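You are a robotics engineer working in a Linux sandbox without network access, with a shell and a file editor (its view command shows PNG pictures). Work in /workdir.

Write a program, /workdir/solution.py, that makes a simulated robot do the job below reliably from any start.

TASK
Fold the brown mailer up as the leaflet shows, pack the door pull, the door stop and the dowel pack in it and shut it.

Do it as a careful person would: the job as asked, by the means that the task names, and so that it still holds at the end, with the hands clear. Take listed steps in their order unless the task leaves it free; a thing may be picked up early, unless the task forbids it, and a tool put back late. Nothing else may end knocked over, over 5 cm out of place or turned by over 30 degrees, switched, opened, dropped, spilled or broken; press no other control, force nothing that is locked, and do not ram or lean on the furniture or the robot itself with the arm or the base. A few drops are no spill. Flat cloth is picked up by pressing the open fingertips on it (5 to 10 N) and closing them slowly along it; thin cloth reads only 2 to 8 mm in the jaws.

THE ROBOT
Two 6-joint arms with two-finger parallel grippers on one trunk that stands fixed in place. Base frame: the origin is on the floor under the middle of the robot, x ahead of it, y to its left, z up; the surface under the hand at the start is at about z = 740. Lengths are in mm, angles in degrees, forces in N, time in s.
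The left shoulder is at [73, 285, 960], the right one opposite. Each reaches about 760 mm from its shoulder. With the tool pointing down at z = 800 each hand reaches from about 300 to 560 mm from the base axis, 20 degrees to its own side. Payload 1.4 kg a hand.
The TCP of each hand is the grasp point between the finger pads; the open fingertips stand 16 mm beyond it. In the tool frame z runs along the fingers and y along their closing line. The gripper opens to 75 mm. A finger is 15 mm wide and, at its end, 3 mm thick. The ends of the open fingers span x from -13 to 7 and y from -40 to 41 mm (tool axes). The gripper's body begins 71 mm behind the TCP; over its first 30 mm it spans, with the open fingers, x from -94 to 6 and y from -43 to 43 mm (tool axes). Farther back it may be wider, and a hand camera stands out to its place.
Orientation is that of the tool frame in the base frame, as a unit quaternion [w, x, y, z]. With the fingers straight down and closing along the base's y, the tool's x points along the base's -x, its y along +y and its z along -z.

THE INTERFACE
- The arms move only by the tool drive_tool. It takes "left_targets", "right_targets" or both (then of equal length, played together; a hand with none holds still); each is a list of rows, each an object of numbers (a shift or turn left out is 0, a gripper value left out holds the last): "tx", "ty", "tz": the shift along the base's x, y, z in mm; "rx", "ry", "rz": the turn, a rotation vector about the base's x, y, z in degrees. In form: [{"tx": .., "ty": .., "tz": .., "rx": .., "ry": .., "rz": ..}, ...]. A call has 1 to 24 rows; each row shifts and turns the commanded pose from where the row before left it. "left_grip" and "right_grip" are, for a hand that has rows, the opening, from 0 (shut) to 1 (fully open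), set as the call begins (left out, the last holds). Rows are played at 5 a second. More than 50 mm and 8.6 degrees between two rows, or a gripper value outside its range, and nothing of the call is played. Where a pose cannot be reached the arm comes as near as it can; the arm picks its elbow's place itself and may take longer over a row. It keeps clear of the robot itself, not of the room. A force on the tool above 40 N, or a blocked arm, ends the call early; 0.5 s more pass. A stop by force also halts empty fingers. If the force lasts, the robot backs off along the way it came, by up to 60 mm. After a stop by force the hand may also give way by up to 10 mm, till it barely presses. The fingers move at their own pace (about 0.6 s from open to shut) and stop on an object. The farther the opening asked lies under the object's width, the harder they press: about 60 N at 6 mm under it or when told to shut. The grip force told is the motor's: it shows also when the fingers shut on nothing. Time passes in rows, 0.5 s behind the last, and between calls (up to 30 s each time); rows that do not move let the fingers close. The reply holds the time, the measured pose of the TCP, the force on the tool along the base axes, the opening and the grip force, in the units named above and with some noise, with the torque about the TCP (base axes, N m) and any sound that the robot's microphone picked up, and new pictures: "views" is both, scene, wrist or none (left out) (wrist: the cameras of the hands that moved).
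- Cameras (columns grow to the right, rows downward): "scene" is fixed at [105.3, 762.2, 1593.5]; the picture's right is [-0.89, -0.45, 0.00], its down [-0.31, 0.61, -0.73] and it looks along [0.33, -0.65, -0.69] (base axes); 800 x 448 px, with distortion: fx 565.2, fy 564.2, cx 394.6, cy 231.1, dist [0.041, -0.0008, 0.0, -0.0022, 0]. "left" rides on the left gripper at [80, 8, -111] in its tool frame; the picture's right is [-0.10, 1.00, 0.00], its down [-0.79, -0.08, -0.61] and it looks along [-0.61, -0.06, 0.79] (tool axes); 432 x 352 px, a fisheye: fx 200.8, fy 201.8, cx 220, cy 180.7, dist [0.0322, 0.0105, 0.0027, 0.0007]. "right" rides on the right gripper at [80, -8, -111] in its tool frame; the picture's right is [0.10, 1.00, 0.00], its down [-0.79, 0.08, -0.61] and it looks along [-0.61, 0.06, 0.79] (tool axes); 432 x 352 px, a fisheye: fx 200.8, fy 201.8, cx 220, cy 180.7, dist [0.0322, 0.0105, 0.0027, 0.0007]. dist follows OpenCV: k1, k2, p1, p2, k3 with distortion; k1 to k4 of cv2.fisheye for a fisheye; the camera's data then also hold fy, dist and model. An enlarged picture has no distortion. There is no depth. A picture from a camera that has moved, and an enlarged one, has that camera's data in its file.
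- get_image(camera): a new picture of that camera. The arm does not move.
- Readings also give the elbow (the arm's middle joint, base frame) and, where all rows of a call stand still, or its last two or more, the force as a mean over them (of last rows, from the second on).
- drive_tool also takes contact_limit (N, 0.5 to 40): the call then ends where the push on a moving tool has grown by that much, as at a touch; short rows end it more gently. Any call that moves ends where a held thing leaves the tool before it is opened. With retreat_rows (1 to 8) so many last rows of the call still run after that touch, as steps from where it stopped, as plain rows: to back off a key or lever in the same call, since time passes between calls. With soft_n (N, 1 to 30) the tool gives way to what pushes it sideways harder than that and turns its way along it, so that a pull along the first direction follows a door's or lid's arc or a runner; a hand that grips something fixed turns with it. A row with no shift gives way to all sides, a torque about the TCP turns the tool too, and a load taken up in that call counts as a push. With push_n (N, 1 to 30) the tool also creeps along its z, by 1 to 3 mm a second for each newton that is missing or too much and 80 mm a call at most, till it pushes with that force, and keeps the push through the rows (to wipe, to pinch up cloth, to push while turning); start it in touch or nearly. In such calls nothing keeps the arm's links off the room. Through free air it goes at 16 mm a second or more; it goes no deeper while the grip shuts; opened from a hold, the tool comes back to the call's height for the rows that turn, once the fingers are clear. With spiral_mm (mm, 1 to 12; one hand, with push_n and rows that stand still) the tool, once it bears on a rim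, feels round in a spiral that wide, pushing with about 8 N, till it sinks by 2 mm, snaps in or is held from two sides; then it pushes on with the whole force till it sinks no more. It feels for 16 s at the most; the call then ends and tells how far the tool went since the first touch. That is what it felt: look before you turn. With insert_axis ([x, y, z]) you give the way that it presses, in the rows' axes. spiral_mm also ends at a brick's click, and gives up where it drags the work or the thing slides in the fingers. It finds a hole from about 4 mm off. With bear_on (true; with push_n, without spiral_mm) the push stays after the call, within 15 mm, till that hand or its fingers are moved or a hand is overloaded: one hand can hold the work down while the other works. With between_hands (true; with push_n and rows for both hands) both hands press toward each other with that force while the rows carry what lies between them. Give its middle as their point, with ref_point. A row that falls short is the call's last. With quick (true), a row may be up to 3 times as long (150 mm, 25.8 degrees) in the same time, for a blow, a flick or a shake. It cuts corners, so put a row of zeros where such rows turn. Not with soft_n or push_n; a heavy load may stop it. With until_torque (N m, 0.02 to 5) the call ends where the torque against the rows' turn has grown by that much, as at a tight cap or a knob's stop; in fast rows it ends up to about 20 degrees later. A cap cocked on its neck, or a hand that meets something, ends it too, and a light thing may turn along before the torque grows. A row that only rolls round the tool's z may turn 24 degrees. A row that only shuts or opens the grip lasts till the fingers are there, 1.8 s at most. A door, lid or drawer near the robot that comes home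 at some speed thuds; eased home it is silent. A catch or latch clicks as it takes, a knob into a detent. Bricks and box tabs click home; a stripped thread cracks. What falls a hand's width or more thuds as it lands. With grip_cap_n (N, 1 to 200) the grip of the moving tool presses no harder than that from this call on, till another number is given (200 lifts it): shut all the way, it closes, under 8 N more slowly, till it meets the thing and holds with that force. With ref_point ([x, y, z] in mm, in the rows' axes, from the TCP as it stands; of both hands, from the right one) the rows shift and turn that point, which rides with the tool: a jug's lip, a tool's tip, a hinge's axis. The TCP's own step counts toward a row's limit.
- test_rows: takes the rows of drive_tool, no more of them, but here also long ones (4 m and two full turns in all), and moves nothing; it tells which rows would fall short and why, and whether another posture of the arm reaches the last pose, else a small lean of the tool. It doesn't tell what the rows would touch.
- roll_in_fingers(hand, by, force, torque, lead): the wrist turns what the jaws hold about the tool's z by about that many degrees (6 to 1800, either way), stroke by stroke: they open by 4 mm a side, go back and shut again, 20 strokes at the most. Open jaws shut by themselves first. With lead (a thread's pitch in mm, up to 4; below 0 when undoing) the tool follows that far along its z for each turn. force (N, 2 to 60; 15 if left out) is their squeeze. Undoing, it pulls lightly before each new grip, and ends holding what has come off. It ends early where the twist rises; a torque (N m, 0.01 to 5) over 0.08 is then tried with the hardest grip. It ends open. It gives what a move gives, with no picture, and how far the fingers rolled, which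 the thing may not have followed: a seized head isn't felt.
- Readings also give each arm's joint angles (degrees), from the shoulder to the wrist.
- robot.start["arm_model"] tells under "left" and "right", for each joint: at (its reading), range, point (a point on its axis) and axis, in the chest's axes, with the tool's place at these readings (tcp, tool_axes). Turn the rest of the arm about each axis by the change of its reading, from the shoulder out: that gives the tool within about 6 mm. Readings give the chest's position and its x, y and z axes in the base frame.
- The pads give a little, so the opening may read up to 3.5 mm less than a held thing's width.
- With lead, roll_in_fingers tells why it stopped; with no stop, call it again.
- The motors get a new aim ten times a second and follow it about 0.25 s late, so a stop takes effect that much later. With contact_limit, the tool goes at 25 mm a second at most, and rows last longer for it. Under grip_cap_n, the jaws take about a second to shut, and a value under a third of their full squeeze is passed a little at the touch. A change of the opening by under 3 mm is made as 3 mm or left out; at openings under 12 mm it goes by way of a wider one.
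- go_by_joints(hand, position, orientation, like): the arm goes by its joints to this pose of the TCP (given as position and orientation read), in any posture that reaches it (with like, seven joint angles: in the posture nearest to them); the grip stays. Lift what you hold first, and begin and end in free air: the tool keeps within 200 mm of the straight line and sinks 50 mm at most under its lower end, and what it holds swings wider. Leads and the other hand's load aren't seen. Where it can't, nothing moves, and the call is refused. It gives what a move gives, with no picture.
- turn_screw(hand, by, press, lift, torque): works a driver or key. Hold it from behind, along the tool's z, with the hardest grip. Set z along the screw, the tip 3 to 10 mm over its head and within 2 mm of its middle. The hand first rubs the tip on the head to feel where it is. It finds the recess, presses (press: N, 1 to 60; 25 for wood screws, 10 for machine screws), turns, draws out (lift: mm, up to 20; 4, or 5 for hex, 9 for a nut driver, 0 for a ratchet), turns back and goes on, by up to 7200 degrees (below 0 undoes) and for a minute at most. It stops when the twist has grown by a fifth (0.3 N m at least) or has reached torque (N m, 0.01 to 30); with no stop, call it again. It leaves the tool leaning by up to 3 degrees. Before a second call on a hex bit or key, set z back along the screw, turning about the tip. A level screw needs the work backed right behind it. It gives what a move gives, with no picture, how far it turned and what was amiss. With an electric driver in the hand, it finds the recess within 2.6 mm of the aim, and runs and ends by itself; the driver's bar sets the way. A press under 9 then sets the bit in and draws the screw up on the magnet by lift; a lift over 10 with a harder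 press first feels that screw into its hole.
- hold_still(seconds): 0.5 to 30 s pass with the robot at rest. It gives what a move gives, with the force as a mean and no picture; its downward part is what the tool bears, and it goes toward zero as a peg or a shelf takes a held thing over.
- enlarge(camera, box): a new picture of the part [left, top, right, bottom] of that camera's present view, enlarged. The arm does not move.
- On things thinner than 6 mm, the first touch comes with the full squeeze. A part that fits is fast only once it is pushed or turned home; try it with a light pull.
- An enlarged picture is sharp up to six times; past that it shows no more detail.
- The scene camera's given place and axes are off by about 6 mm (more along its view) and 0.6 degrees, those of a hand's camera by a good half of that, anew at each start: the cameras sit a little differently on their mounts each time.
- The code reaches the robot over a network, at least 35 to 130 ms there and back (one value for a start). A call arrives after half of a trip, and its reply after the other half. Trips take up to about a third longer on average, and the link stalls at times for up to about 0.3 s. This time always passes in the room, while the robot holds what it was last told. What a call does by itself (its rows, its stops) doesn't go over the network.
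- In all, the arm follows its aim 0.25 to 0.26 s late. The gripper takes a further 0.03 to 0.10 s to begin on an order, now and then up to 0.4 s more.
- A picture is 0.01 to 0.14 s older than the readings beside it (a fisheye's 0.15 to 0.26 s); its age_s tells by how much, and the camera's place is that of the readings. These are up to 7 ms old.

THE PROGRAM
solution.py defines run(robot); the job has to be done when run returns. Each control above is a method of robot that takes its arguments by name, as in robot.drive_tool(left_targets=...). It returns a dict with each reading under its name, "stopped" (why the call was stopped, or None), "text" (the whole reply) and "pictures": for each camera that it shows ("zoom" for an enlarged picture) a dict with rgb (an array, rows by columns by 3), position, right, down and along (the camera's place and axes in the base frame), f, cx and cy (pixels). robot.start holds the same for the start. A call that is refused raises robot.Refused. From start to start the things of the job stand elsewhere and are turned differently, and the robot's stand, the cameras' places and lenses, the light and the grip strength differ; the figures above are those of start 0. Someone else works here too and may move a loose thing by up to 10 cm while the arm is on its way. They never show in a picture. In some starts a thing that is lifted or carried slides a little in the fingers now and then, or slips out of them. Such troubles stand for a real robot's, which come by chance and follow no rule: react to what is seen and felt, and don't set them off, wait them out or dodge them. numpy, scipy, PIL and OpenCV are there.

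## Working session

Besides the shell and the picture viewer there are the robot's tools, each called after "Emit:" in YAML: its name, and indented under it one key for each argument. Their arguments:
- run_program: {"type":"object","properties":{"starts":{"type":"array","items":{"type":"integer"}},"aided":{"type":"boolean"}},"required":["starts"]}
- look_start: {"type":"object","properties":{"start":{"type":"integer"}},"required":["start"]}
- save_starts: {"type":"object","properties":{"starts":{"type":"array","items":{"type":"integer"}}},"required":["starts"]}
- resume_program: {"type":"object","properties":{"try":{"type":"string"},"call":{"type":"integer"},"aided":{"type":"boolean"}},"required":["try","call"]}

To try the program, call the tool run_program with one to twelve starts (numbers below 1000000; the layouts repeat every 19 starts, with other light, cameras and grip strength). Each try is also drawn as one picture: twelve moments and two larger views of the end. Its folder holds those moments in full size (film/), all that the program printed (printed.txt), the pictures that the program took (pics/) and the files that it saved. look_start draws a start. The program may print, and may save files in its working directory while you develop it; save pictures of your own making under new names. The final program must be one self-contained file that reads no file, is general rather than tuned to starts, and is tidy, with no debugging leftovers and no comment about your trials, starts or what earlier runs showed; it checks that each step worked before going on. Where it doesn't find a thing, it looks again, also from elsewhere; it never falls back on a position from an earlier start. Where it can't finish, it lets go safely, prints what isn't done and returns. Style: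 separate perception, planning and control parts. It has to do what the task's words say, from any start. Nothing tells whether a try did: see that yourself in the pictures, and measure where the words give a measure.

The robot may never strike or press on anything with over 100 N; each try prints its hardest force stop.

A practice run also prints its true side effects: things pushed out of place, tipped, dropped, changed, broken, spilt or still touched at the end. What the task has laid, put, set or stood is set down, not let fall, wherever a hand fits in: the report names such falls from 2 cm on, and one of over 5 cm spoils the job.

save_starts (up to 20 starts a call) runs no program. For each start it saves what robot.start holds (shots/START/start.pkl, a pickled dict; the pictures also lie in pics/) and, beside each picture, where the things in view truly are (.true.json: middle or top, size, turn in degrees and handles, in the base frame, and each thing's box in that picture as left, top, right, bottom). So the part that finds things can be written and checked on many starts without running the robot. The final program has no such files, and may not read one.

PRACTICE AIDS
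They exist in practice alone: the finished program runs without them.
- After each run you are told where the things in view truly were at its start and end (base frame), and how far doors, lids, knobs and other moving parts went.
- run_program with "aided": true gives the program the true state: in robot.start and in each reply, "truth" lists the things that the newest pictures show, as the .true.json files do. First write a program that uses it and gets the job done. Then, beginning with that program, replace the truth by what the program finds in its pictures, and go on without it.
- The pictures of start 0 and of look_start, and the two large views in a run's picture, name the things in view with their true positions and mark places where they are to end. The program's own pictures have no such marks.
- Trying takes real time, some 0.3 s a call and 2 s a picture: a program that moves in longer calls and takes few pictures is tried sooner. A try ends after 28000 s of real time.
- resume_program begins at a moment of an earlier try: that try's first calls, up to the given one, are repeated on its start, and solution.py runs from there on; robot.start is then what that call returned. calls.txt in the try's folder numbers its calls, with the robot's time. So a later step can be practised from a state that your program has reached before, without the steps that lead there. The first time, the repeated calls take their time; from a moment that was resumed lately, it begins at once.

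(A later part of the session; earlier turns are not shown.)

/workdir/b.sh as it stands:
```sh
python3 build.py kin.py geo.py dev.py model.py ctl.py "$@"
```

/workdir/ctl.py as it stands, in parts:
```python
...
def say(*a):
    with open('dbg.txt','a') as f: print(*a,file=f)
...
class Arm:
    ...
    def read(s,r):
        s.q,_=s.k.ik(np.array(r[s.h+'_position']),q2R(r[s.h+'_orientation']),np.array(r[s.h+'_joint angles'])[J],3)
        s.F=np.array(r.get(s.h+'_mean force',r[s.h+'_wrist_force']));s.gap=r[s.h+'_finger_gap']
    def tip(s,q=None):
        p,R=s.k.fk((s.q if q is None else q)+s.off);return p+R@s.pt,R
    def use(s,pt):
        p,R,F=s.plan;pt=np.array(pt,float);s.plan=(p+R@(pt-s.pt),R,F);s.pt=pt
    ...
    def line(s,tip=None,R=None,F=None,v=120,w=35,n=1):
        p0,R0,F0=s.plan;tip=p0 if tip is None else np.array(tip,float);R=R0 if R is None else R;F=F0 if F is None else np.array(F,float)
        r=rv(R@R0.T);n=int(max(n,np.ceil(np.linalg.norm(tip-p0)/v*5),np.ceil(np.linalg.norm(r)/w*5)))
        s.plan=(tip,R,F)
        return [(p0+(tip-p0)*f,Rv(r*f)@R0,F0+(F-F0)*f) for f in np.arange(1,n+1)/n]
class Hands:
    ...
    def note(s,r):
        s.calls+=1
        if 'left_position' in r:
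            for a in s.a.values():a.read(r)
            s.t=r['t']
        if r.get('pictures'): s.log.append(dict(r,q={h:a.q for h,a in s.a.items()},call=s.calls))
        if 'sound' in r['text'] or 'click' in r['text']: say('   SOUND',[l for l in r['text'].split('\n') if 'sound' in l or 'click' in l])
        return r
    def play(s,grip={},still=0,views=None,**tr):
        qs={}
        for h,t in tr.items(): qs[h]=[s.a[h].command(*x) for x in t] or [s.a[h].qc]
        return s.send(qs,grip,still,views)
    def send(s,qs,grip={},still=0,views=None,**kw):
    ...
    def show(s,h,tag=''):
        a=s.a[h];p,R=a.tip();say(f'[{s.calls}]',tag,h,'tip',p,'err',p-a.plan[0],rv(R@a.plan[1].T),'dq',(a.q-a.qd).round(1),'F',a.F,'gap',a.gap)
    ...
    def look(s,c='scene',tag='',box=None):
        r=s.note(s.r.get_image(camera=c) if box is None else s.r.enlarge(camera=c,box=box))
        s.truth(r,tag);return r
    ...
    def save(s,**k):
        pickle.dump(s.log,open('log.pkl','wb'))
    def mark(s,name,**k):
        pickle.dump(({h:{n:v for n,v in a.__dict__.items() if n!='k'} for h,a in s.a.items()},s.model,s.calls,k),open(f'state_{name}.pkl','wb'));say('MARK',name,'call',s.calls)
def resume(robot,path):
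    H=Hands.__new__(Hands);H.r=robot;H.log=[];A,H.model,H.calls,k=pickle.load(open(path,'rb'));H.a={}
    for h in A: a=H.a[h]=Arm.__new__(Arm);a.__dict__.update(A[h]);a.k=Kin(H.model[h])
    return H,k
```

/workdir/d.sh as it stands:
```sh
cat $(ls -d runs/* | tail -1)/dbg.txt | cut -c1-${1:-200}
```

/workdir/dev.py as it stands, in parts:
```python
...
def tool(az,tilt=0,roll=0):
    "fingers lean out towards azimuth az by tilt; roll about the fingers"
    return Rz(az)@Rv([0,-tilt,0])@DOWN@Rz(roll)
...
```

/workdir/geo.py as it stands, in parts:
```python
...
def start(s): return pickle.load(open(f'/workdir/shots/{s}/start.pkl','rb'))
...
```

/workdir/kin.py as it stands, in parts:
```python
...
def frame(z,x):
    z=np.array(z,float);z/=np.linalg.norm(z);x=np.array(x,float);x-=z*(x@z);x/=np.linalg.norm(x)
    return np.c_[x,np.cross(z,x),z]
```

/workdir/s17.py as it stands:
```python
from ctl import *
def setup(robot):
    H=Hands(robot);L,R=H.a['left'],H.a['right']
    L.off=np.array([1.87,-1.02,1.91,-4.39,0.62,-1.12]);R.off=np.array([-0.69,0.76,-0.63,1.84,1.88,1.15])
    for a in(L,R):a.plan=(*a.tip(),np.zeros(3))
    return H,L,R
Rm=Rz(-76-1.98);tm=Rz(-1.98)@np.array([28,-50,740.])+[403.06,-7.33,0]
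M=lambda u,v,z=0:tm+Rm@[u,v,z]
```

```bash
cd /workdir; python3 - <<'EOF'
import re
t=open('ctl.py').read()
t=t.replace("def play(s,grip={},still=0,views=None,**tr):","def play(s,grip={},still=0,views=None,opt={},**tr):").replace("return s.send(qs,grip,still,views)","return s.send(qs,grip,still,views,**opt)")
open('ctl.py','w').write(t)
EOF
cat > e9.py <<'EOF'
def run(robot):
    H,L,R=setup(robot)
    H.play(left=L.line([250,300,900],tool(0,0,0)),right=R.line([280,-250,850],tool(20,0,0)),grip={'left':0,'right':1},still=1)
    def Rt(a):
        t=np.radians(a);return frame(Rm@[0,-np.sin(t),-np.cos(t)],Rm@[1,0,0])
    sg=np.sign(Rt(0)[:,1]@Rm[:,1]);R.use([0,sg*37.5,16])
    U=60;V=-65.5
    H.play(right=R.line(M(U,V,60),Rt(-2.3))+R.line(M(U,V,10),v=50),still=1);H.show('right')
    H.play(right=R.line(M(U,V,3),v=20)+R.line(F=[0,0,-4],n=2),still=2);H.show('right','table')
    H.look('right')
    H.play(right=R.line(F=[0,0,-14],n=3),still=2);H.show('right','table')
    H.mark('pressed')
    H.play(right=R.line(n=6),grip={'right':.8},opt=dict(grip_cap_n=8),still=2);H.show('right','pinched')
    H.look('right')
    R.use([0,sg*R.gap/2,16]);R.plan=(M(U,V,3),)+R.plan[1:]
    for a in (2,5,8,12,16,20,25,30,40):
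        H.play(right=R.line(R=Rt(a),n=2),still=1);H.show('right',a)
        H.look('right')
        if R.gap<62:break
    H.play(right=R.line(F=[0,0,0],n=3)+R.line(R.plan[0]+Rm@[0,0,20]),grip={'right':1},still=3);H.look('right','released')
    H.look('scene')
    H.save()
EOF
sh b.sh s17.py e9.py
```

```text
(no output)
```

Emit:
run_program:
  starts: [17]
  aided: true

```text
start 17: the program ran to its end; ended at 28 s after 22 calls; force stops 0; side effects: none; picture: runs/014_start17/film.png
truly, at the start (base frame, mm): brown mailer middle [428.0, -50.0, 741.0], turned -76.0 degrees; door pull middle [460.0, 273.0, 748.0], turned -46.0 degrees; brown mailer inside top [432.0, -50.0, 743.0], turned -76.0 degrees; door stop middle [317.0, -288.0, 748.0], turned 139.0 degrees; dowel pack middle [668.0, -311.0, 748.0], turned 138.0 degrees; brown mailer left front ear middle [300.0, 56.0, 741.0], turned to -0.0 degrees (shut 90.0, open 0.0); brown mailer left wall top middle [385.0, 129.0, 741.0], turned to 0.0 degrees (shut 90.0, open 0.0); brown mailer left outer wall middle [394.0, 90.0, 741.0], turned to 0.0 degrees (shut 90.0, open 0.0); brown mailer left inner wall middle [375.0, 167.0, 741.0], turned to 0.0 degrees (shut 90.0, open 0.0); brown mailer front wall middle [331.0, -74.0, 741.0], turned to 0.0 degrees (shut 90.0, open 0.0); brown mailer left back ear middle [493.0, 103.0, 741.0], turned to 0.0 degrees (shut 90.0, open 0.0); brown mailer right front ear middle [363.0, -204.0, 741.0], turned to -0.0 degrees (shut 90.0, open 0.0); brown mailer back wall middle [526.0, -27.0, 741.0], turned to -0.0 degrees (shut 90.0, open 0.0); brown mailer right outer wall middle [462.0, -191.0, 741.0], turned to 0.0 degrees (shut 90.0, open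 0.0); brown mailer right wall top middle [472.0, -230.0, 741.0], turned to 0.0 degrees (shut 90.0, open 0.0); brown mailer left lid wing middle [593.0, 118.0, 741.0], turned to 0.0 degrees (shut 90.0, open 0.0)
truly, at the end (base frame, mm): brown mailer middle [427.0, -51.0, 742.0], turned -76.0 degrees; door pull middle [460.0, 273.0, 748.0], turned -46.0 degrees; brown mailer inside top [431.0, -50.0, 743.0], turned -76.0 degrees; door stop middle [317.0, -288.0, 748.0], turned 139.0 degrees; dowel pack middle [668.0, -311.0, 748.0], turned 138.0 degrees; brown mailer front wall middle [330.0, -74.0, 743.0], turned to 1.6 degrees (shut 90.0, open 0.0); brown mailer right front ear middle [362.0, -204.0, 743.0], turned to 0.0 degrees (shut 90.0, open 0.0); brown mailer right outer wall middle [461.0, -192.0, 742.0], turned to 0.0 degrees (shut 90.0, open 0.0); brown mailer right wall top middle [471.0, -230.0, 742.0], turned to -0.0 degrees (shut 90.0, open 0.0); brown mailer right inner wall middle [480.0, -269.0, 742.0], turned to -0.0 degrees (shut 90.0, open 0.0); brown mailer back wall middle [525.0, -27.0, 742.0], turned to -0.0 degrees (shut 90.0, open 0.0); brown mailer left front ear middle [300.0, 56.0, 743.0], turned to 0.0 degrees (shut 90.0, open 0.0); brown mailer right back ear middle [555.0, -158.0, 742.0], turned to 0.0 degrees (shut 90.0, open 0.0); brown mailer left outer wall middle [394.0, 90.0, 742.0], turned to 0.0 degrees (shut 90.0, open 0.0); brown mailer left inner wall middle [375.0, 167.0, 742.0], turned to -0.0 degrees (shut 90.0, open 0.0); brown mailer left wall top middle [384.0, 129.0, 742.0], turned to -0.0 degrees (shut 90.0, open 0.0)
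truly, parts that move: brown mailer left front ear turns from 90 (shut) to 0 (open) degrees: -0 at the start, -0 to -0 on the way, 0 at the end; brown mailer left wall top turns from 90 (shut) to 0 (open) degrees: 0 at the start, 0 to 0 on the way, -0 at the end; brown mailer left outer wall turns from 90 (shut) to 0 (open) degrees: 0 at the start, 0 to 0 on the way, 0 at the end; brown mailer left inner wall turns from 90 (shut) to 0 (open) degrees: 0 at the start, 0 to 0 on the way, -0 at the end; brown mailer front wall turns from 90 (shut) to 0 (open) degrees: 0 at the start, 0 to 17.5 on the way, 1.6 at the end; brown mailer left back ear turns from 90 (shut) to 0 (open) degrees: 0 at the start, 0 to 0 on the way, 0 at the end; brown mailer right front ear turns from 90 (shut) to 0 (open) degrees: -0 at the start, -0 to -0 on the way, 0 at the end; brown mailer back wall turns from 90 (shut) to 0 (open) degrees: -0 at the start, -0 to -0 on the way, -0 at the end
```

```bash
cd /workdir; sh d.sh 200
```

```text
[2]  right tip [ 377.8 -130.9  749.7] err [ 0.1 -0.3 -0.3] [-0.2 -0.  -0. ] dq [ 0.   0.1 -0.1  0.   0.2  0. ] F [0.4 0.5 1.5] gap 75.0
[3] table right tip [ 376.3 -131.2  741. ] err [-1.5 -0.6 -2. ] [-0.3  0.4  0.2] dq [ 0.1  0.4 -0.   0.2  0.  -0.2] F [1.1 0.7 6.3] gap 74.8
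[4]  TRUTH [([428.0, -50.0, 741.0], -76.0, 0)] 
[5] table right tip [ 374.1 -130.8  739.2] err [-3.7 -0.2 -3.8] [-0.1  0.8  0.3] dq [ 0.1  0.5  0.2  0.  -0.4 -0.2] F [ 2.2  0.7 15.6] gap 74.7
MARK pressed call 5
[6] pinched right tip [ 373.6 -131.2  739. ] err [-4.1 -0.6 -4. ] [-0.3  0.9  0.5] dq [ 0.1  0.6  0.1  0.3 -0.3 -0.3] F [-0.1 -0.  16.4] gap 70.3
[7]  TRUTH [([427.0, -51.0, 742.0], -76.0, 0)] 
[8] 2 right tip [ 372.7 -133.4  739.6] err [-5.1 -2.8 -3.4] [-1.2  1.2  0.1] dq [ 0.3  0.8 -0.3  1.1  0.2  0.2] F [-3.1 -1.3 12.6] gap 70.3
[9]  TRUTH [([427.0, -51.0, 742.0], -76.0, 0)] front=4.7
[10] 5 right tip [ 373.1 -133.3  739.5] err [-4.6 -2.7 -3.5] [-1.5  1.1  0.2] dq [ 0.4  1.  -0.6  1.3  0.6  0.2] F [-2.7 -0.9 13.2] gap 70.3
[11]  TRUTH [([427.0, -51.0, 742.0], -76.0, 0)] front=7.7
[12] 8 right tip [ 373.4 -133.1  739.7] err [-4.3 -2.5 -3.3] [-1.2  1.   0.3] dq [ 0.3  0.9 -0.4  1.   0.4  0.1] F [-3.1 -1.6 12.8] gap 70.3
[13]  TRUTH [([427.0, -51.0, 742.0], -76.0, 0)] front=10.6
[14] 12 right tip [ 373.5 -132.9  739.8] err [-4.2 -2.3 -3.2] [-1.1  0.8  0.2] dq [ 0.3  0.8 -0.2  0.7  0.4  0.2] F [-2.9 -0.5 12.1] gap 70.3
[15]  TRUTH [([427.0, -51.0, 741.0], -76.0, 0)] front=14.1
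[16] 16 right tip [ 373.9 -133.4  739.9] err [-3.9 -2.8 -3.1] [-1.   0.7  0.1] dq [0.2 0.6 0.1 0.4 0.4 0.2] F [-3.1 -2.  12.6] gap 70.3
[17]  TRUTH [([427.0, -51.0, 741.0], -76.0, 0)] front=17.5
   STOP stopped in row 3 (right hand): the held thing left the tool; the commanded pose is now the measured one []
[18] 20 right tip [ 376.5 -131.5  740.1] err [-1.3 -0.9 -2.9] [-0.7  0.2  0.1] dq [ 0.2  0.6 -0.2  0.1  0.4  0.3] F [0.9 0.3 4.4] gap 58.9
[19]  TRUTH [([427.0, -51.0, 742.0], -77.0, 0)] front=1.6
[21] released TRUTH [([427.0, -51.0, 742.0], -76.0, 0)] front=1.6
[22]  TRUTH [([427.0, -51.0, 742.0], -76.0, 0)] front=1.6
```

```bash
cd /workdir
cat > e9.py <<'EOF'
def run(robot):
    H,k=resume(robot,'/workdir/runs/014_start17/state_pressed.pkl');L,R=H.a['left'],H.a['right']
    def Rt(a):
        t=np.radians(a);return frame(Rm@[0,-np.sin(t),-np.cos(t)],Rm@[1,0,0])
    sg=np.sign(Rt(0)[:,1]@Rm[:,1])
    U=60;V=-65.5
    H.play(right=R.line(F=[0,0,-20],n=3),still=1)
    r=H.play(right=R.line(n=6),grip={'right':.8},opt=dict(grip_cap_n=16),still=1);H.show('right','pinched');say(r['right_gripper_force'])
    R.use([0,sg*R.gap/2,16]);R.plan=(M(U,V,3),)+R.plan[1:]
    for a in (20,30,40,50):
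        r=H.play(right=R.line(R=Rt(a),w=20));H.show('right',a);say(r['right_gripper_force'],r['right_wrist_torque'])
        H.look('right')
        if r['stopped']:break
    H.play(right=R.line(n=3),grip={'right':1},still=3);H.look('right','released')
    for i in range(2):
        H.note(robot.hold_still(seconds=10));H.look('right','released')
    H.look('scene')
    H.save()
EOF
sh b.sh s17.py e9.py
```

```text
(no output)
```

Emit:
resume_program:
  try: "014_start17"
  call: 5
  aided: true

```text
start 17: the program ran to its end; ended at 47 s after 15 calls; force stops 1, the hardest at 48 N; side effects: fittings front is still touched; picture: runs/015_start17/film.png
truly, at the start (base frame, mm): brown mailer middle [428.0, -50.0, 741.0], turned -76.0 degrees; door pull middle [460.0, 273.0, 748.0], turned -46.0 degrees; brown mailer inside top [432.0, -50.0, 743.0], turned -76.0 degrees; door stop middle [317.0, -288.0, 748.0], turned 139.0 degrees; dowel pack middle [668.0, -311.0, 748.0], turned 138.0 degrees; brown mailer left front ear middle [300.0, 56.0, 741.0], turned to -0.0 degrees (shut 90.0, open 0.0); brown mailer left wall top middle [385.0, 129.0, 741.0], turned to 0.0 degrees (shut 90.0, open 0.0); brown mailer left outer wall middle [394.0, 90.0, 741.0], turned to 0.0 degrees (shut 90.0, open 0.0); brown mailer left inner wall middle [375.0, 167.0, 741.0], turned to 0.0 degrees (shut 90.0, open 0.0); brown mailer front wall middle [331.0, -74.0, 741.0], turned to 0.0 degrees (shut 90.0, open 0.0); brown mailer left back ear middle [493.0, 103.0, 741.0], turned to 0.0 degrees (shut 90.0, open 0.0); brown mailer right front ear middle [363.0, -204.0, 741.0], turned to -0.0 degrees (shut 90.0, open 0.0); brown mailer back wall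 middle [526.0, -27.0, 741.0], turned to -0.0 degrees (shut 90.0, open 0.0); brown mailer right outer wall middle [462.0, -191.0, 741.0], turned to 0.0 degrees (shut 90.0, open 0.0); brown mailer right wall top middle [472.0, -230.0, 741.0], turned to 0.0 degrees (shut 90.0, open 0.0); brown mailer left lid wing middle [593.0, 118.0, 741.0], turned to 0.0 degrees (shut 90.0, open 0.0)
truly, at the end (base frame, mm): brown mailer middle [436.0, -48.0, 742.0], turned -77.0 degrees; door pull middle [460.0, 273.0, 748.0], turned -46.0 degrees; brown mailer inside top [440.0, -47.0, 743.0], turned -77.0 degrees; door stop middle [317.0, -288.0, 748.0], turned 139.0 degrees; dowel pack middle [668.0, -311.0, 748.0], turned 138.0 degrees; brown mailer front wall middle [339.0, -71.0, 748.0], turned to 10.2 degrees (shut 90.0, open 0.0); brown mailer right front ear middle [371.0, -201.0, 748.0], turned to 0.0 degrees (shut 90.0, open 0.0); brown mailer right outer wall middle [469.0, -189.0, 742.0], turned to 0.1 degrees (shut 90.0, open 0.0); brown mailer right wall top middle [478.0, -228.0, 742.0], turned to -0.0 degrees (shut 90.0, open 0.0); brown mailer right inner wall middle [487.0, -266.0, 742.0], turned to -0.0 degrees (shut 90.0, open 0.0); brown mailer left front ear middle [310.0, 60.0, 748.0], turned to 0.0 degrees (shut 90.0, open 0.0); brown mailer back wall middle [535.0, -25.0, 742.0], turned to -0.1 degrees (shut 90.0, open 0.0); brown mailer right back ear middle [563.0, -156.0, 742.0], turned to 0.0 degrees (shut 90.0, open 0.0); brown mailer left outer wall middle [404.0, 93.0, 742.0], turned to 0.1 degrees (shut 90.0, open 0.0); brown mailer left wall top middle [395.0, 132.0, 742.0], turned to -0.0 degrees (shut 90.0, open 0.0); brown mailer left inner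 wall middle [386.0, 170.0, 742.0], turned to -0.0 degrees (shut 90.0, open 0.0)
truly, parts that move: brown mailer left front ear turns from 90 (shut) to 0 (open) degrees: -0 at the start, -0 to -0 on the way, 0 at the end; brown mailer left wall top turns from 90 (shut) to 0 (open) degrees: 0 at the start, 0 to 0 on the way, -0 at the end; brown mailer left outer wall turns from 90 (shut) to 0 (open) degrees: 0 at the start, 0 to 0.1 on the way, 0.1 at the end; brown mailer left inner wall turns from 90 (shut) to 0 (open) degrees: 0 at the start, 0 to 0 on the way, -0 at the end; brown mailer front wall turns from 90 (shut) to 0 (open) degrees: 0 at the start, 0 to 32.4 on the way, 10.2 at the end; brown mailer left back ear turns from 90 (shut) to 0 (open) degrees: 0 at the start, 0 to 0 on the way, 0 at the end; brown mailer right front ear turns from 90 (shut) to 0 (open) degrees: -0 at the start, -0 to -0 on the way, 0 at the end; brown mailer back wall turns from 90 (shut) to 0 (open) degrees: -0 at the start, -0.1 to -0 on the way, -0.1 at the end
```

```bash
cd /workdir; sh d.sh 200
```

```text
[7] pinched right tip [ 371.7 -132.3  737.6] err [-6.1 -1.7 -5.4] [-0.3  1.4  0.3] dq [ 0.1  0.7  0.2  0.5 -0.6 -0.3] F [ 0.1  0.4 22.1] gap 70.0
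11.7
[8] 20 right tip [ 373.6 -133.2  739.4] err [-4.1 -2.6 -3.6] [-1.3  0.5  0.6] dq [0.5 0.6 0.3 0.2 0.9 0.1] F [-3.8 -0.8 18.4] gap 69.1
13.9 [0.1, -0.86, 0.12]
[9]  TRUTH [([427.0, -51.0, 742.0], -76.0, 0)] front=22.5
[10] 30 right tip [ 374.5 -133.2  739.7] err [-3.2 -2.6 -3.3] [-1.1  0.3  0.8] dq [ 0.4  0.4  0.5 -0.1  0.9  0. ] F [-4.4 -1.5 18.3] gap 69.1
14.4 [0.11, -0.66, 0.1]
[11]  TRUTH [([427.0, -51.0, 741.0], -76.0, 0)] front=32.4
   IK miss right 28.8 [ 377.7 -130.6  743. ] [ 30.2  70.3  53.2  89.8  78.4 -75.9]
   STOP stopped in row 3 (right hand): the force on the tool passed its limit at 48 N (the readings are from after the stop); the commanded pose is now the measured one []
[12] 40 right tip [ 381.2 -130.4  743.1] err [3.5 0.2 0.1] [-0.4 -4.1  0.2] dq [ 0.7 -4.   6.6 -1.   1.6  2. ] F [3.  1.1 3.2] gap 66.5
0.1 [0.13, -0.26, 0.02]
[13]  TRUTH [([438.0, -47.0, 742.0], -77.0, 0)] front=12.1
   IK miss right 28.8 [ 377.7 -130.6  743. ] [ 30.2  70.3  53.2  89.8  78.4 -75.9]
   IK miss right 28.8 [ 377.7 -130.6  743. ] [ 30.2  70.3  53.2  89.8  78.4 -75.9]
   IK miss right 28.8 [ 377.7 -130.6  743. ] [ 30.2  70.3  53.2  89.8  78.4 -75.9]
[15] released TRUTH [([437.0, -48.0, 742.0], -77.0, 0)] front=10.2
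[17] released TRUTH [([437.0, -48.0, 742.0], -77.0, 0)] front=10.2
[19] released TRUTH [([436.0, -48.0, 742.0], -77.0, 0)] front=10.2
[20]  TRUTH [([436.0, -48.0, 742.0], -77.0, 0)] front=10.2
```

```bash
cd /workdir; python3 - <<'EOF'
from geo import *
from kin import *
s=start(17);print(s['arm_model']['right']['range'])
EOF
cat > e10.py <<'EOF'
def run(robot):
    H,k=resume(robot,'/workdir/runs/014_start17/state_pressed.pkl');L,R=H.a['left'],H.a['right']
    def Rt(a):
        t=np.radians(a);return frame(Rm@[0,-np.sin(t),-np.cos(t)],Rm@[1,0,0])
    sg=np.sign(Rt(0)[:,1]@Rm[:,1])
    U=60;V=-65.5
    H.play(right=R.line(F=[0,0,-20],n=3),still=1)
    r=H.play(right=R.line(n=6),grip={'right':.8},opt=dict(grip_cap_n=16),still=1)
    R.use([0,sg*R.gap/2,16]);R.plan=(M(U,V,3),)+R.plan[1:]
    r=H.play(right=R.line(R=Rt(31),w=20));H.show('right');H.look('right')
    H.play(right=R.line(F=[0,0,-5],n=3),grip={'right':1},still=2)
    H.play(right=R.line(F=[0,0,0],n=2)+R.line(M(U,V-2,20))+R.line(M(U,V,70),Rt(0)),still=1);H.look('right','released')
    R.use([0,0,16]);Rp=frame(Rm@[-.3,1,-1],Rm@[0,1,1]*1)
    H.play(right=R.line(M(80,-170,60),Rp),left=L.line(M(-95,40,80),tool(-70,30,0)),grip={'right':0},opt=dict(grip_cap_n=200),still=1)
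    H.play(left=L.line(M(-95,40,3),v=60)+L.line(F=[0,0,-15],n=3),right=R.line(M(80,-160,2),v=60),still=2);H.show('left');H.show('right');H.look('right')
    H.play(right=R.line(M(80,-131,2),v=30),still=1);H.show('right');H.look('right')
    H.mark('under')
    for top in(60,90,120,150,175):
        tr=[]
        for a in range(0 if top==60 else top-80,top+1,5):
            t=np.radians(a);d=np.array([0,-np.cos(t),np.sin(t)]);n=np.array([0,np.sin(t),np.cos(t)])
            tr+=R.line(M(80,-64,1.5)+Rm@(d*(60+7*max(0,1-a/45))-n*(5 if a>20 else a/4)),F=Rm@n*2)
        H.play(right=tr,still=2);H.show('right',top);H.look('right')
        tr=[]
        for a in range(top,max(top-85,15),-10):
            t=np.radians(a);d=np.array([0,-np.cos(t),np.sin(t)]);n=np.array([0,np.sin(t),np.cos(t)])
            tr+=R.line(M(80,-64,1.5)+Rm@(d*(60+7*max(0,1-a/45))-n*5),F=[0,0,0])
        H.play(right=tr,still=2);H.show('right','back');H.look('right')
    H.look('scene')
    H.save()
EOF
sh b.sh s17.py e10.py
```

```text
[[-148.0, 173.0], [-88.0, 118.0], [0.0, 0.0], [2.0, 175.0], [-88.0, 88.0], [2.0, 178.0], [-118.0, 118.0]]
```

Emit:
resume_program:
  try: "014_start17"
  call: 5
  aided: true

```text
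start 17: the program ran to its end; ended at 69 s after 33 calls; force stops 0; side effects: none; picture: runs/016_start17/film.png
truly, at the start (base frame, mm): brown mailer middle [428.0, -50.0, 741.0], turned -76.0 degrees; door pull middle [460.0, 273.0, 748.0], turned -46.0 degrees; brown mailer inside top [432.0, -50.0, 743.0], turned -76.0 degrees; door stop middle [317.0, -288.0, 748.0], turned 139.0 degrees; dowel pack middle [668.0, -311.0, 748.0], turned 138.0 degrees; brown mailer left front ear middle [300.0, 56.0, 741.0], turned to -0.0 degrees (shut 90.0, open 0.0); brown mailer left wall top middle [385.0, 129.0, 741.0], turned to 0.0 degrees (shut 90.0, open 0.0); brown mailer left outer wall middle [394.0, 90.0, 741.0], turned to 0.0 degrees (shut 90.0, open 0.0); brown mailer left inner wall middle [375.0, 167.0, 741.0], turned to 0.0 degrees (shut 90.0, open 0.0); brown mailer front wall middle [331.0, -74.0, 741.0], turned to 0.0 degrees (shut 90.0, open 0.0); brown mailer left back ear middle [493.0, 103.0, 741.0], turned to 0.0 degrees (shut 90.0, open 0.0); brown mailer right front ear middle [363.0, -204.0, 741.0], turned to -0.0 degrees (shut 90.0, open 0.0); brown mailer back wall middle [526.0, -27.0, 741.0], turned to -0.0 degrees (shut 90.0, open 0.0); brown mailer right outer wall middle [462.0, -191.0, 741.0], turned to 0.0 degrees (shut 90.0, open 0.0); brown mailer right wall top middle [472.0, -230.0, 741.0], turned to 0.0 degrees (shut 90.0, open 0.0); brown mailer left lid wing middle [593.0, 118.0, 741.0], turned to 0.0 degrees (shut 90.0, open 0.0)
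truly, at the end (base frame, mm): brown mailer middle [427.0, -51.0, 742.0], turned -76.0 degrees; door pull middle [460.0, 273.0, 748.0], turned -46.0 degrees; brown mailer inside top [431.0, -50.0, 743.0], turned -76.0 degrees; door stop middle [317.0, -288.0, 748.0], turned 139.0 degrees; dowel pack middle [668.0, -311.0, 748.0], turned 138.0 degrees; brown mailer left wall top middle [384.0, 129.0, 742.0], turned to -0.0 degrees (shut 90.0, open 0.0); brown mailer left outer wall middle [393.0, 90.0, 742.0], turned to 0.0 degrees (shut 90.0, open 0.0); brown mailer left inner wall middle [375.0, 167.0, 742.0], turned to -0.0 degrees (shut 90.0, open 0.0); brown mailer left front ear middle [300.0, 56.0, 747.0], turned to 0.0 degrees (shut 90.0, open 0.0); brown mailer left back ear middle [492.0, 103.0, 742.0], turned to 0.0 degrees (shut 90.0, open 0.0); brown mailer back wall middle [525.0, -27.0, 742.0], turned to -0.0 degrees (shut 90.0, open 0.0); brown mailer front wall middle [330.0, -74.0, 747.0], turned to 9.4 degrees (shut 90.0, open 0.0); brown mailer left lid wing middle [592.0, 117.0, 742.0], turned to 0.0 degrees (shut 90.0, open 0.0); brown mailer lid middle [621.0, -4.0, 742.0], turned to 0.0 degrees (shut 90.0, open 0.0); brown mailer right back ear middle [555.0, -158.0, 742.0], turned to 0.0 degrees (shut 90.0, open 0.0); brown mailer right outer wall middle [461.0, -192.0, 742.0], turned to 0.0 degrees (shut 90.0, open 0.0)
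truly, parts that move: brown mailer left front ear turns from 90 (shut) to 0 (open) degrees: -0 at the start, -0 to -0 on the way, 0 at the end; brown mailer left wall top turns from 90 (shut) to 0 (open) degrees: 0 at the start, 0 to 0 on the way, -0 at the end; brown mailer left outer wall turns from 90 (shut) to 0 (open) degrees: 0 at the start, 0 to 0 on the way, 0 at the end; brown mailer left inner wall turns from 90 (shut) to 0 (open) degrees: 0 at the start, 0 to 0 on the way, -0 at the end; brown mailer front wall turns from 90 (shut) to 0 (open) degrees: 0 at the start, 0 to 33.6 on the way, 9.4 at the end; brown mailer left back ear turns from 90 (shut) to 0 (open) degrees: 0 at the start, 0 to 0 on the way, 0 at the end; brown mailer right front ear turns from 90 (shut) to 0 (open) degrees: -0 at the start, -0 to -0 on the way, 0 at the end; brown mailer back wall turns from 90 (shut) to 0 (open) degrees: -0 at the start, -0 to -0 on the way, -0 at the end
```

```bash
cd /workdir; sh d.sh 200
```

```text
[8]  right tip [ 374.6 -133.3  739.3] err [-3.2 -2.7 -3.7] [-1.1  0.3  0.8] dq [ 0.3  0.4  0.6 -0.2  0.9  0. ] F [-4.4 -0.3 18.5] gap 69.1
[9]  TRUTH [([427.0, -51.0, 741.0], -76.0, 0)] front=33.6
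[12] released TRUTH [([427.0, -51.0, 742.0], -76.0, 0)] front=9.4
   IK miss right 27.3 [ 296.7 -162.8  802.7] [  50.8    0.1  171.2  -21.6  109.9 -116.8]
   IK miss right 58.1 [ 292.5 -165.1  802. ] [  49.9    2.5  174.4  -33.3  108.7 -116.8]
   IK miss right 106.7 [ 288.2 -167.4  801.3] [  47.1    7.2  174.4  -47.4  104.8 -116.8]
   IK miss right 155.6 [ 284.  -169.6  800.7] [  41.8   18.8  174.4  -67.5   97.7 -116.8]
   IK miss right 148.7 [ 279.7 -171.9  800. ] [  48.4   57.   174.4  -86.2  107.4 -116.8]
   STOP None ["right hand out of reach, approached as far as the arm can: row 10 (row 10: the arm would meet the robot's body; short by 3.0 mm and 3.0 degrees)"]
   IK miss right 163.5 [ 281.7 -171.5  788.4] [  52.1   69.3  174.4  -86.2  113.2 -116.8]
   IK miss right 183.3 [ 283.6 -171.1  776.8] [  54.    77.5  174.4  -86.2  116.6 -116.8]
   IK miss right 200.5 [ 285.6 -170.7  765.2] [  55.2   83.4  174.4  -86.2  118.8 -116.8]
   IK miss right 214.0 [ 287.5 -170.3  753.6] [  56.    87.7  174.4  -86.2  120.4 -116.8]
   IK miss right 224.2 [ 289.5 -169.8  742. ] [  56.5   90.8  174.4  -86.2  121.6 -116.8]
   STOP None ["right hand out of reach, approached as far as the arm can: row 1 (row 1: the arm would meet the robot's body; short by 30.0 mm and 7.0 degrees)"]
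[14]  left tip [394.7 114.9 840.1] err [-53.9  71.9  97.1] [ 5.3  7.1 19.4] dq [ -3.5 -22.9   9.5  18.1   7.1  14.8] F [-0.4 -0.3  0.7] gap 0.0
[14]  right tip [ 302.9 -158.6  805.6] err [13.4 11.2 63.6] [  7.   18.1 -33.3] dq [ -5.5 -91.1 -11.4  78.4 -11.8   4.3] F [ 1.7  1.1 -0.8] gap 0.0
[15]  TRUTH [([427.0, -51.0, 742.0], -76.0, 0)] front=9.4
   IK miss right 219.4 [ 295.2 -168.6  742. ] [  54.2   87.6  174.4  -86.2  119.9 -116.8]
   IK miss right 214.9 [ 300.8 -167.4  742. ] [  52.1   84.7  174.4  -86.2  118.2 -116.8]
   IK miss right 210.8 [ 306.5 -166.2  742. ] [  50.2   81.8  174.4  -86.2  116.6 -116.8]
   IK miss right 207.3 [ 312.2 -165.   742. ] [  48.3   79.1  174.4  -86.2  114.9 -116.8]
   IK miss right 204.3 [ 317.8 -163.8  742. ] [  46.6   76.6  174.4  -86.2  113.3 -116.8]
[16]  right tip [ 339.  -111.7  815.4] err [21.1 52.1 73.4] [ 26.1  17.8 -38.3] dq [  4.3 -67.8 -15.7  61.1  -5.1  15.4] F [-1.5 -1.6  1.6] gap 0.0
[17]  TRUTH [([427.0, -51.0, 742.0], -76.0, 0)] front=9.4
MARK under call 17
   IK miss right 204.9 [ 317.8 -163.8  741.5] [  46.6   76.8  174.4  -86.2  113.4 -116.8]
   IK miss right 199.7 [ 318.7 -163.6  746. ] [  45.9   74.6  174.4  -86.2  112.3 -116.8]
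   IK miss right 194.5 [ 319.9 -163.4  750.4] [  45.    72.2  174.4  -86.2  111.  -116.8]
   IK miss right 189.5 [ 321.3 -163.1  754.6] [  44.    69.7  174.4  -86.2  109.6 -116.8]
   IK miss right 184.9 [ 323.  -162.7  758.7] [  42.9   67.1  174.4  -86.2  108.1 -116.8]
   IK miss right 179.6 [ 325.4 -162.2  763.6] [  41.4   63.5  174.4  -86.2  105.9 -116.8]
   IK miss right 175.5 [ 328.1 -161.6  768.3] [  39.7   59.8  174.4  -86.2  103.5 -116.8]
   IK miss right 172.9 [ 331.3 -160.9  772.7] [  37.9   55.9  174.4  -86.2  100.8 -116.8]
   IK miss right 172.0 [ 334.7 -160.2  776.7] [  35.9   52.1  174.4  -86.2   98.  -116.8]
   IK miss right 172.8 [ 338.4 -159.4  780.4] [  33.8   48.2  174.4  -86.2   94.9 -116.8]
   IK miss right 175.2 [ 341.9 -158.7  784.2] [  31.8   44.3  174.4  -85.9   91.8 -116.8]
   IK miss right 176.1 [ 345.7 -157.9  787.8] [  31.5   41.2  174.4  -82.5   91.8 -116.8]
   IK miss right 177.2 [ 349.8 -157.   791. ] [  31.2   38.4  174.4  -79.3   91.8 -116.8]
[18] 60 right tip [448.6 -22.5 925.4] err [ 98.8 134.4 134.5] [ 64.9  14.5 -31.3] dq [ 12.4 -21.  -30.7  26.    5.8  23.8] F [-1.1 -0.5 -0.1] gap 0.0
[19]  TRUTH [([427.0, -51.0, 742.0], -76.0, 0)] front=9.4
   IK miss right 177.2 [ 349.8 -157.   791. ] [  31.2   38.4  174.4  -79.3   91.8 -116.8]
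   IK miss right 175.2 [ 341.9 -158.7  784.2] [  31.8   44.3  174.4  -85.9   91.8 -116.8]
   IK miss right 172.0 [ 334.7 -160.2  776.7] [  35.9   52.1  174.4  -86.2   98.  -116.8]
   IK miss right 175.5 [ 328.1 -161.6  768.3] [  39.7   59.8  174.4  -86.2  103.5 -116.8]
   IK miss right 184.9 [ 323.  -162.7  758.7] [  42.9   67.1  174.4  -86.2  108.1 -116.8]
[20] back right tip [368.1 -78.7 831.1] err [45.1 84.  72.5] [ 37.4  18.4 -38.1] dq [  6.4 -54.  -19.9  52.1  -3.1  19. ] F [ 1.3  0.9 -2. ] gap 0.0
[21]  TRUTH [([427.0, -51.0, 742.0], -76.0, 0)] front=9.4
   IK miss right 194.5 [ 319.9 -163.4  750.4] [  45.    72.2  174.4  -86.2  111.  -116.8]
   IK miss right 189.5 [ 321.3 -163.1  754.6] [  44.    69.7  174.4  -86.2  109.6 -116.8]
   IK miss right 184.9 [ 323.  -162.7  758.7] [  42.9   67.1  174.4  -86.2  108.1 -116.8]
   IK miss right 179.6 [ 325.4 -162.2  763.6] [  41.4   63.5  174.4  -86.2  105.9 -116.8]
   IK miss right 175.5 [ 328.1 -161.6  768.3] [  39.7   59.8  174.4  -86.2  103.5 -116.8]
   IK miss right 172.9 [ 331.3 -160.9  772.7] [  37.9   55.9  174.4  -86.2  100.8 -116.8]
   IK miss right 172.0 [ 334.7 -160.2  776.7] [  35.9   52.1  174.4  -86.2   98.  -116.8]
   IK miss right 172.8 [ 338.4 -159.4  780.4] [  33.8   48.2  174.4  -86.2   94.9 -116.8]
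   IK miss right 175.2 [ 341.9 -158.7  784.2] [  31.8   44.3  174.4  -85.9   91.8 -116.8]
   IK miss right 176.1 [ 345.7 -157.9  787.8] [  31.5   41.2  174.4  -82.5   91.8 -116.8]
   IK miss right 177.2 [ 349.8 -157.   791. ] [  31.2   38.4  174.4  -79.3   91.8 -116.8]
   IK miss right 178.4 [ 354.1 -156.1  793.8] [  30.9   35.9  174.   -76.2   91.7 -116.8]
   IK miss right 179.5 [ 358.7 -155.1  796.2] [  30.4   33.8  173.2  -73.3   91.3 -116.8]
   IK miss right 180.7 [ 363.5 -154.1  798.2] [  30.    32.1  172.4  -70.7   91.  -116.8]
   IK miss right 181.8 [ 368.4 -153.   799.7] [  29.5   30.8  171.4  -68.5   90.6 -116.8]
   IK miss right 182.9 [ 373.4 -152.   800.8] [  29.1   29.9  170.4  -66.5   90.3 -116.8]
   IK miss right 184.0 [ 378.5 -150.9  801.5] [  28.6   29.3  169.3  -64.9   90.  -116.8]
[22] 90 right tip [481.9 -14.4 945.8] err [103.4 136.5 144.3] [ 67.5  13.6 -31.6] dq [ 12.6 -10.  -33.2  15.1   6.1  24.3] F [-2.1 -1.   0.4] gap 0.0
[23]  TRUTH [([427.0, -51.0, 742.0], -76.0, 0)] front=9.4
   IK miss right 184.0 [ 378.5 -150.9  801.5] [  28.6   29.3  169.3  -64.9   90.  -116.8]
   IK miss right 181.8 [ 368.4 -153.   799.7] [  29.5   30.8  171.4  -68.5   90.6 -116.8]
   IK miss right 179.5 [ 358.7 -155.1  796.2] [  30.4   33.8  173.2  -73.3   91.3 -116.8]
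   IK miss right 177.2 [ 349.8 -157.   791. ] [  31.2   38.4  174.4  -79.3   91.8 -116.8]
   IK miss right 175.2 [ 341.9 -158.7  784.2] [  31.8   44.3  174.4  -85.9   91.8 -116.8]
   IK miss right 172.0 [ 334.7 -160.2  776.7] [  35.9   52.1  174.4  -86.2   98.  -116.8]
   IK miss right 175.5 [ 328.1 -161.6  768.3] [  39.7   59.8  174.4  -86.2  103.5 -116.8]
   IK miss right 184.9 [ 323.  -162.7  758.7] [  42.9   67.1  174.4  -86.2  108.1 -116.8]
[24] back right tip [368.9 -79.1 828.6] err [45.9 83.6 70. ] [ 37.5  18.5 -38. ] dq [  6.1 -53.3 -19.8  51.2  -3.5  18.8] F [ 1.7  0.7 -2.1] gap 0.0
[25]  TRUTH [([427.0, -51.0, 742.0], -76.0, 0)] front=9.4
   IK miss right 172.0 [ 334.7 -160.2  776.7] [  35.9   52.1  174.4  -86.2   98.  -116.8]
   IK miss right 172.8 [ 338.4 -159.4  780.4] [  33.8   48.2  174.4  -86.2   94.9 -116.8]
   IK miss right 175.2 [ 341.9 -158.7  784.2] [  31.8   44.3  174.4  -85.9   91.8 -116.8]
   IK miss right 176.1 [ 345.7 -157.9  787.8] [  31.5   41.2  174.4  -82.5   91.8 -116.8]
   IK miss right 177.2 [ 349.8 -157.   791. ] [  31.2   38.4  174.4  -79.3   91.8 -116.8]
   IK miss right 178.4 [ 354.1 -156.1  793.8] [  30.9   35.9  174.   -76.2   91.7 -116.8]
   IK miss right 179.5 [ 358.7 -155.1  796.2] [  30.4   33.8  173.2  -73.3   91.3 -116.8]
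   IK miss right 180.7 [ 363.5 -154.1  798.2] [  30.    32.1  172.4  -70.7   91.  -116.8]
   IK miss right 181.8 [ 368.4 -153.   799.7] [  29.5   30.8  171.4  -68.5   90.6 -116.8]
   IK miss right 182.9 [ 373.4 -152.   800.8] [  29.1   29.9  170.4  -66.5   90.3 -116.8]
   IK miss right 184.0 [ 378.5 -150.9  801.5] [  28.6   29.3  169.3  -64.9   90.  -116.8]
   IK miss right 185.0 [ 383.6 -149.8  801.7] [  28.2   29.   168.2  -63.5   89.7 -116.8]
   IK miss right 185.9 [ 388.8 -148.7  801.5] [  27.8   29.1  167.   -62.4   89.4 -116.8]
   IK miss right 186.9 [ 393.8 -147.6  800.7] [  27.5   29.3  165.9  -61.5   89.2 -116.8]
   IK miss right 187.7 [ 398.9 -146.5  799.6] [  27.1   29.8  164.7  -60.8   88.9 -116.8]
   IK miss right 188.5 [ 403.7 -145.5  798. ] [  26.8   30.5  163.6  -60.4   88.7 -116.8]
   IK miss right 189.3 [ 408.5 -144.5  796. ] [  26.5   31.4  162.4  -60.1   88.4 -116.8]
[26] 120 right tip [499.6 -14.6 919.6] err [ 91.1 129.9 123.7] [ 65.8  16.4 -35. ] dq [ 12.9  -7.5 -30.8  14.1   6.2  26.1] F [-2.4 -1.2  1. ] gap 0.0
[27]  TRUTH [([427.0, -51.0, 742.0], -76.0, 0)] front=9.4
   IK miss right 189.3 [ 408.5 -144.5  796. ] [  26.5   31.4  162.4  -60.1   88.4 -116.8]
   IK miss right 187.7 [ 398.9 -146.5  799.6] [  27.1   29.8  164.7  -60.8   88.9 -116.8]
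   IK miss right 185.9 [ 388.8 -148.7  801.5] [  27.8   29.1  167.   -62.4   89.4 -116.8]
   IK miss right 184.0 [ 378.5 -150.9  801.5] [  28.6   29.3  169.3  -64.9   90.  -116.8]
   IK miss right 181.8 [ 368.4 -153.   799.7] [  29.5   30.8  171.4  -68.5   90.6 -116.8]
   IK miss right 179.5 [ 358.7 -155.1  796.2] [  30.4   33.8  173.2  -73.3   91.3 -116.8]
   IK miss right 177.2 [ 349.8 -157.   791. ] [  31.2   38.4  174.4  -79.3   91.8 -116.8]
   IK miss right 175.2 [ 341.9 -158.7  784.2] [  31.8   44.3  174.4  -85.9   91.8 -116.8]
   IK miss right 172.0 [ 334.7 -160.2  776.7] [  35.9   52.1  174.4  -86.2   98.  -116.8]
[28] back right tip [419.3 -36.5 879.1] err [ 84.6 123.7 102.3] [ 56.   17.5 -34.8] dq [  9.8 -34.5 -26.5  38.    1.6  23.3] F [ 1.   0.1 -1. ] gap 0.0
[29]  TRUTH [([427.0, -51.0, 742.0], -76.0, 0)] front=9.4
   IK miss right 176.4 [ 346.7 -157.7  786.5] [  31.5   41.8  174.4  -82.9   91.9 -116.8]
   IK miss right 179.5 [ 358.7 -155.1  796.2] [  30.4   33.8  173.2  -73.3   91.3 -116.8]
   IK miss right 180.7 [ 363.5 -154.1  798.2] [  30.    32.1  172.4  -70.7   91.  -116.8]
   IK miss right 181.8 [ 368.4 -153.   799.7] [  29.5   30.8  171.4  -68.5   90.6 -116.8]
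   IK miss right 182.9 [ 373.4 -152.   800.8] [  29.1   29.9  170.4  -66.5   90.3 -116.8]
   IK miss right 184.0 [ 378.5 -150.9  801.5] [  28.6   29.3  169.3  -64.9   90.  -116.8]
   IK miss right 185.0 [ 383.6 -149.8  801.7] [  28.2   29.   168.2  -63.5   89.7 -116.8]
   IK miss right 185.9 [ 388.8 -148.7  801.5] [  27.8   29.1  167.   -62.4   89.4 -116.8]
   IK miss right 186.9 [ 393.8 -147.6  800.7] [  27.5   29.3  165.9  -61.5   89.2 -116.8]
   IK miss right 187.7 [ 398.9 -146.5  799.6] [  27.1   29.8  164.7  -60.8   88.9 -116.8]
   IK miss right 188.5 [ 403.7 -145.5  798. ] [  26.8   30.5  163.6  -60.4   88.7 -116.8]
   IK miss right 189.3 [ 408.5 -144.5  796. ] [  26.5   31.4  162.4  -60.1   88.4 -116.8]
   IK miss right 190.0 [ 413.  -143.5  793.5] [  26.2   32.4  161.3  -60.    88.2 -116.8]
   IK miss right 190.6 [ 417.4 -142.6  790.7] [  25.9   33.6  160.2  -60.    88.1 -116.8]
   IK miss right 191.2 [ 421.4 -141.7  787.5] [  25.7   34.8  159.1  -60.2   87.9 -116.8]
   IK miss right 191.7 [ 425.2 -140.9  783.9] [  25.5   36.2  158.1  -60.5   87.7 -116.8]
   IK miss right 192.1 [ 428.6 -140.2  780. ] [  25.3   37.6  157.1  -60.9   87.6 -116.8]
   IK miss right 192.6 [ 431.8 -139.5  775.8] [  25.2   39.1  156.1  -61.4   87.5 -116.8]
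[30] 150 right tip [516.7 -11.9 889.7] err [ 85.  127.6 113.9] [ 64.6  17.9 -36.6] dq [ 12.9  -8.6 -28.7  15.3   5.8  26.5] F [-2.3 -1.5  1.6] gap 0.0
[31]  TRUTH [([427.0, -51.0, 742.0], -76.0, 0)] front=9.4
   IK miss right 192.6 [ 431.8 -139.5  775.8] [  25.2   39.1  156.1  -61.4   87.5 -116.8]
   IK miss right 191.7 [ 425.2 -140.9  783.9] [  25.5   36.2  158.1  -60.5   87.7 -116.8]
   IK miss right 190.6 [ 417.4 -142.6  790.7] [  25.9   33.6  160.2  -60.    88.1 -116.8]
   IK miss right 189.3 [ 408.5 -144.5  796. ] [  26.5   31.4  162.4  -60.1   88.4 -116.8]
   IK miss right 187.7 [ 398.9 -146.5  799.6] [  27.1   29.8  164.7  -60.8   88.9 -116.8]
   IK miss right 185.9 [ 388.8 -148.7  801.5] [  27.8   29.1  167.   -62.4   89.4 -116.8]
   IK miss right 184.0 [ 378.5 -150.9  801.5] [  28.6   29.3  169.3  -64.9   90.  -116.8]
   IK miss right 181.8 [ 368.4 -153.   799.7] [  29.5   30.8  171.4  -68.5   90.6 -116.8]
   IK miss right 179.5 [ 358.7 -155.1  796.2] [  30.4   33.8  173.2  -73.3   91.3 -116.8]
[32] back right tip [446.2 -29.2 906.6] err [ 87.5 125.9 110.4] [ 61.7  17.8 -34.8] dq [ 12.6 -17.  -30.2  26.5   5.5  25.5] F [ 2.2  1.1 -1.1] gap 0.0
[33]  TRUTH [([427.0, -51.0, 742.0], -76.0, 0)] front=9.4
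   IK miss right 182.4 [ 371.2 -152.4  798.9] [  29.3   31.   170.8  -68.1   90.5 -116.8]
   IK miss right 185.0 [ 383.6 -149.8  801.7] [  28.2   29.   168.2  -63.5   89.7 -116.8]
   IK miss right 185.9 [ 388.8 -148.7  801.5] [  27.8   29.1  167.   -62.4   89.4 -116.8]
   IK miss right 186.9 [ 393.8 -147.6  800.7] [  27.5   29.3  165.9  -61.5   89.2 -116.8]
   IK miss right 187.7 [ 398.9 -146.5  799.6] [  27.1   29.8  164.7  -60.8   88.9 -116.8]
   IK miss right 188.5 [ 403.7 -145.5  798. ] [  26.8   30.5  163.6  -60.4   88.7 -116.8]
   IK miss right 189.3 [ 408.5 -144.5  796. ] [  26.5   31.4  162.4  -60.1   88.4 -116.8]
   IK miss right 190.0 [ 413.  -143.5  793.5] [  26.2   32.4  161.3  -60.    88.2 -116.8]
   IK miss right 190.6 [ 417.4 -142.6  790.7] [  25.9   33.6  160.2  -60.    88.1 -116.8]
   IK miss right 191.2 [ 421.4 -141.7  787.5] [  25.7   34.8  159.1  -60.2   87.9 -116.8]
   IK miss right 191.7 [ 425.2 -140.9  783.9] [  25.5   36.2  158.1  -60.5   87.7 -116.8]
   IK miss right 192.1 [ 428.6 -140.2  780. ] [  25.3   37.6  157.1  -60.9   87.6 -116.8]
   IK miss right 192.6 [ 431.8 -139.5  775.8] [  25.2   39.1  156.1  -61.4   87.5 -116.8]
   IK miss right 192.9 [ 434.5 -139.   771.4] [  25.    40.6  155.2  -62.    87.4 -116.8]
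   IK miss right 193.2 [ 436.9 -138.5  766.7] [  24.9   42.2  154.3  -62.7   87.3 -116.8]
   IK miss right 193.4 [ 438.8 -138.   761.9] [  24.8   43.8  153.5  -63.5   87.2 -116.8]
   IK miss right 193.6 [ 440.3 -137.7  756.8] [  24.7   45.4  152.8  -64.4   87.2 -116.8]
   IK miss right 193.7 [ 441.4 -137.5  751.7] [  24.7   47.1  152.1  -65.4   87.1 -116.8]
[34] 175 right tip [520.9 -10.9 858.6] err [ 79.5 126.6 106.9] [ 63.6  19.1 -37.6] dq [ 13.  -11.1 -26.2  16.9   5.7  26.9] F [-1.7 -1.3  1.3] gap 0.0
[35]  TRUTH [([427.0, -51.0, 742.0], -76.0, 0)] front=9.4
   IK miss right 193.7 [ 441.4 -137.5  751.7] [  24.7   47.1  152.1  -65.4   87.1 -116.8]
   IK miss right 193.4 [ 438.8 -138.   761.9] [  24.8   43.8  153.5  -63.5   87.2 -116.8]
   IK miss right 192.9 [ 434.5 -139.   771.4] [  25.    40.6  155.2  -62.    87.4 -116.8]
   IK miss right 192.1 [ 428.6 -140.2  780. ] [  25.3   37.6  157.1  -60.9   87.6 -116.8]
   IK miss right 191.2 [ 421.4 -141.7  787.5] [  25.7   34.8  159.1  -60.2   87.9 -116.8]
   IK miss right 190.0 [ 413.  -143.5  793.5] [  26.2   32.4  161.3  -60.    88.2 -116.8]
   IK miss right 188.5 [ 403.7 -145.5  798. ] [  26.8   30.5  163.6  -60.4   88.7 -116.8]
   IK miss right 186.9 [ 393.8 -147.6  800.7] [  27.5   29.3  165.9  -61.5   89.2 -116.8]
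   IK miss right 185.0 [ 383.6 -149.8  801.7] [  28.2   29.   168.2  -63.5   89.7 -116.8]
[36] back right tip [477.2 -18.6 925.4] err [ 93.6 131.1 123.6] [ 64.8  16.5 -34.4] dq [ 12.8  -9.6 -32.   17.9   6.   25.7] F [ 2.1  1.  -1. ] gap 0.0
[37]  TRUTH [([427.0, -51.0, 742.0], -76.0, 0)] front=9.4
[38]  TRUTH [([427.0, -51.0, 742.0], -76.0, 0)] front=9.4
```

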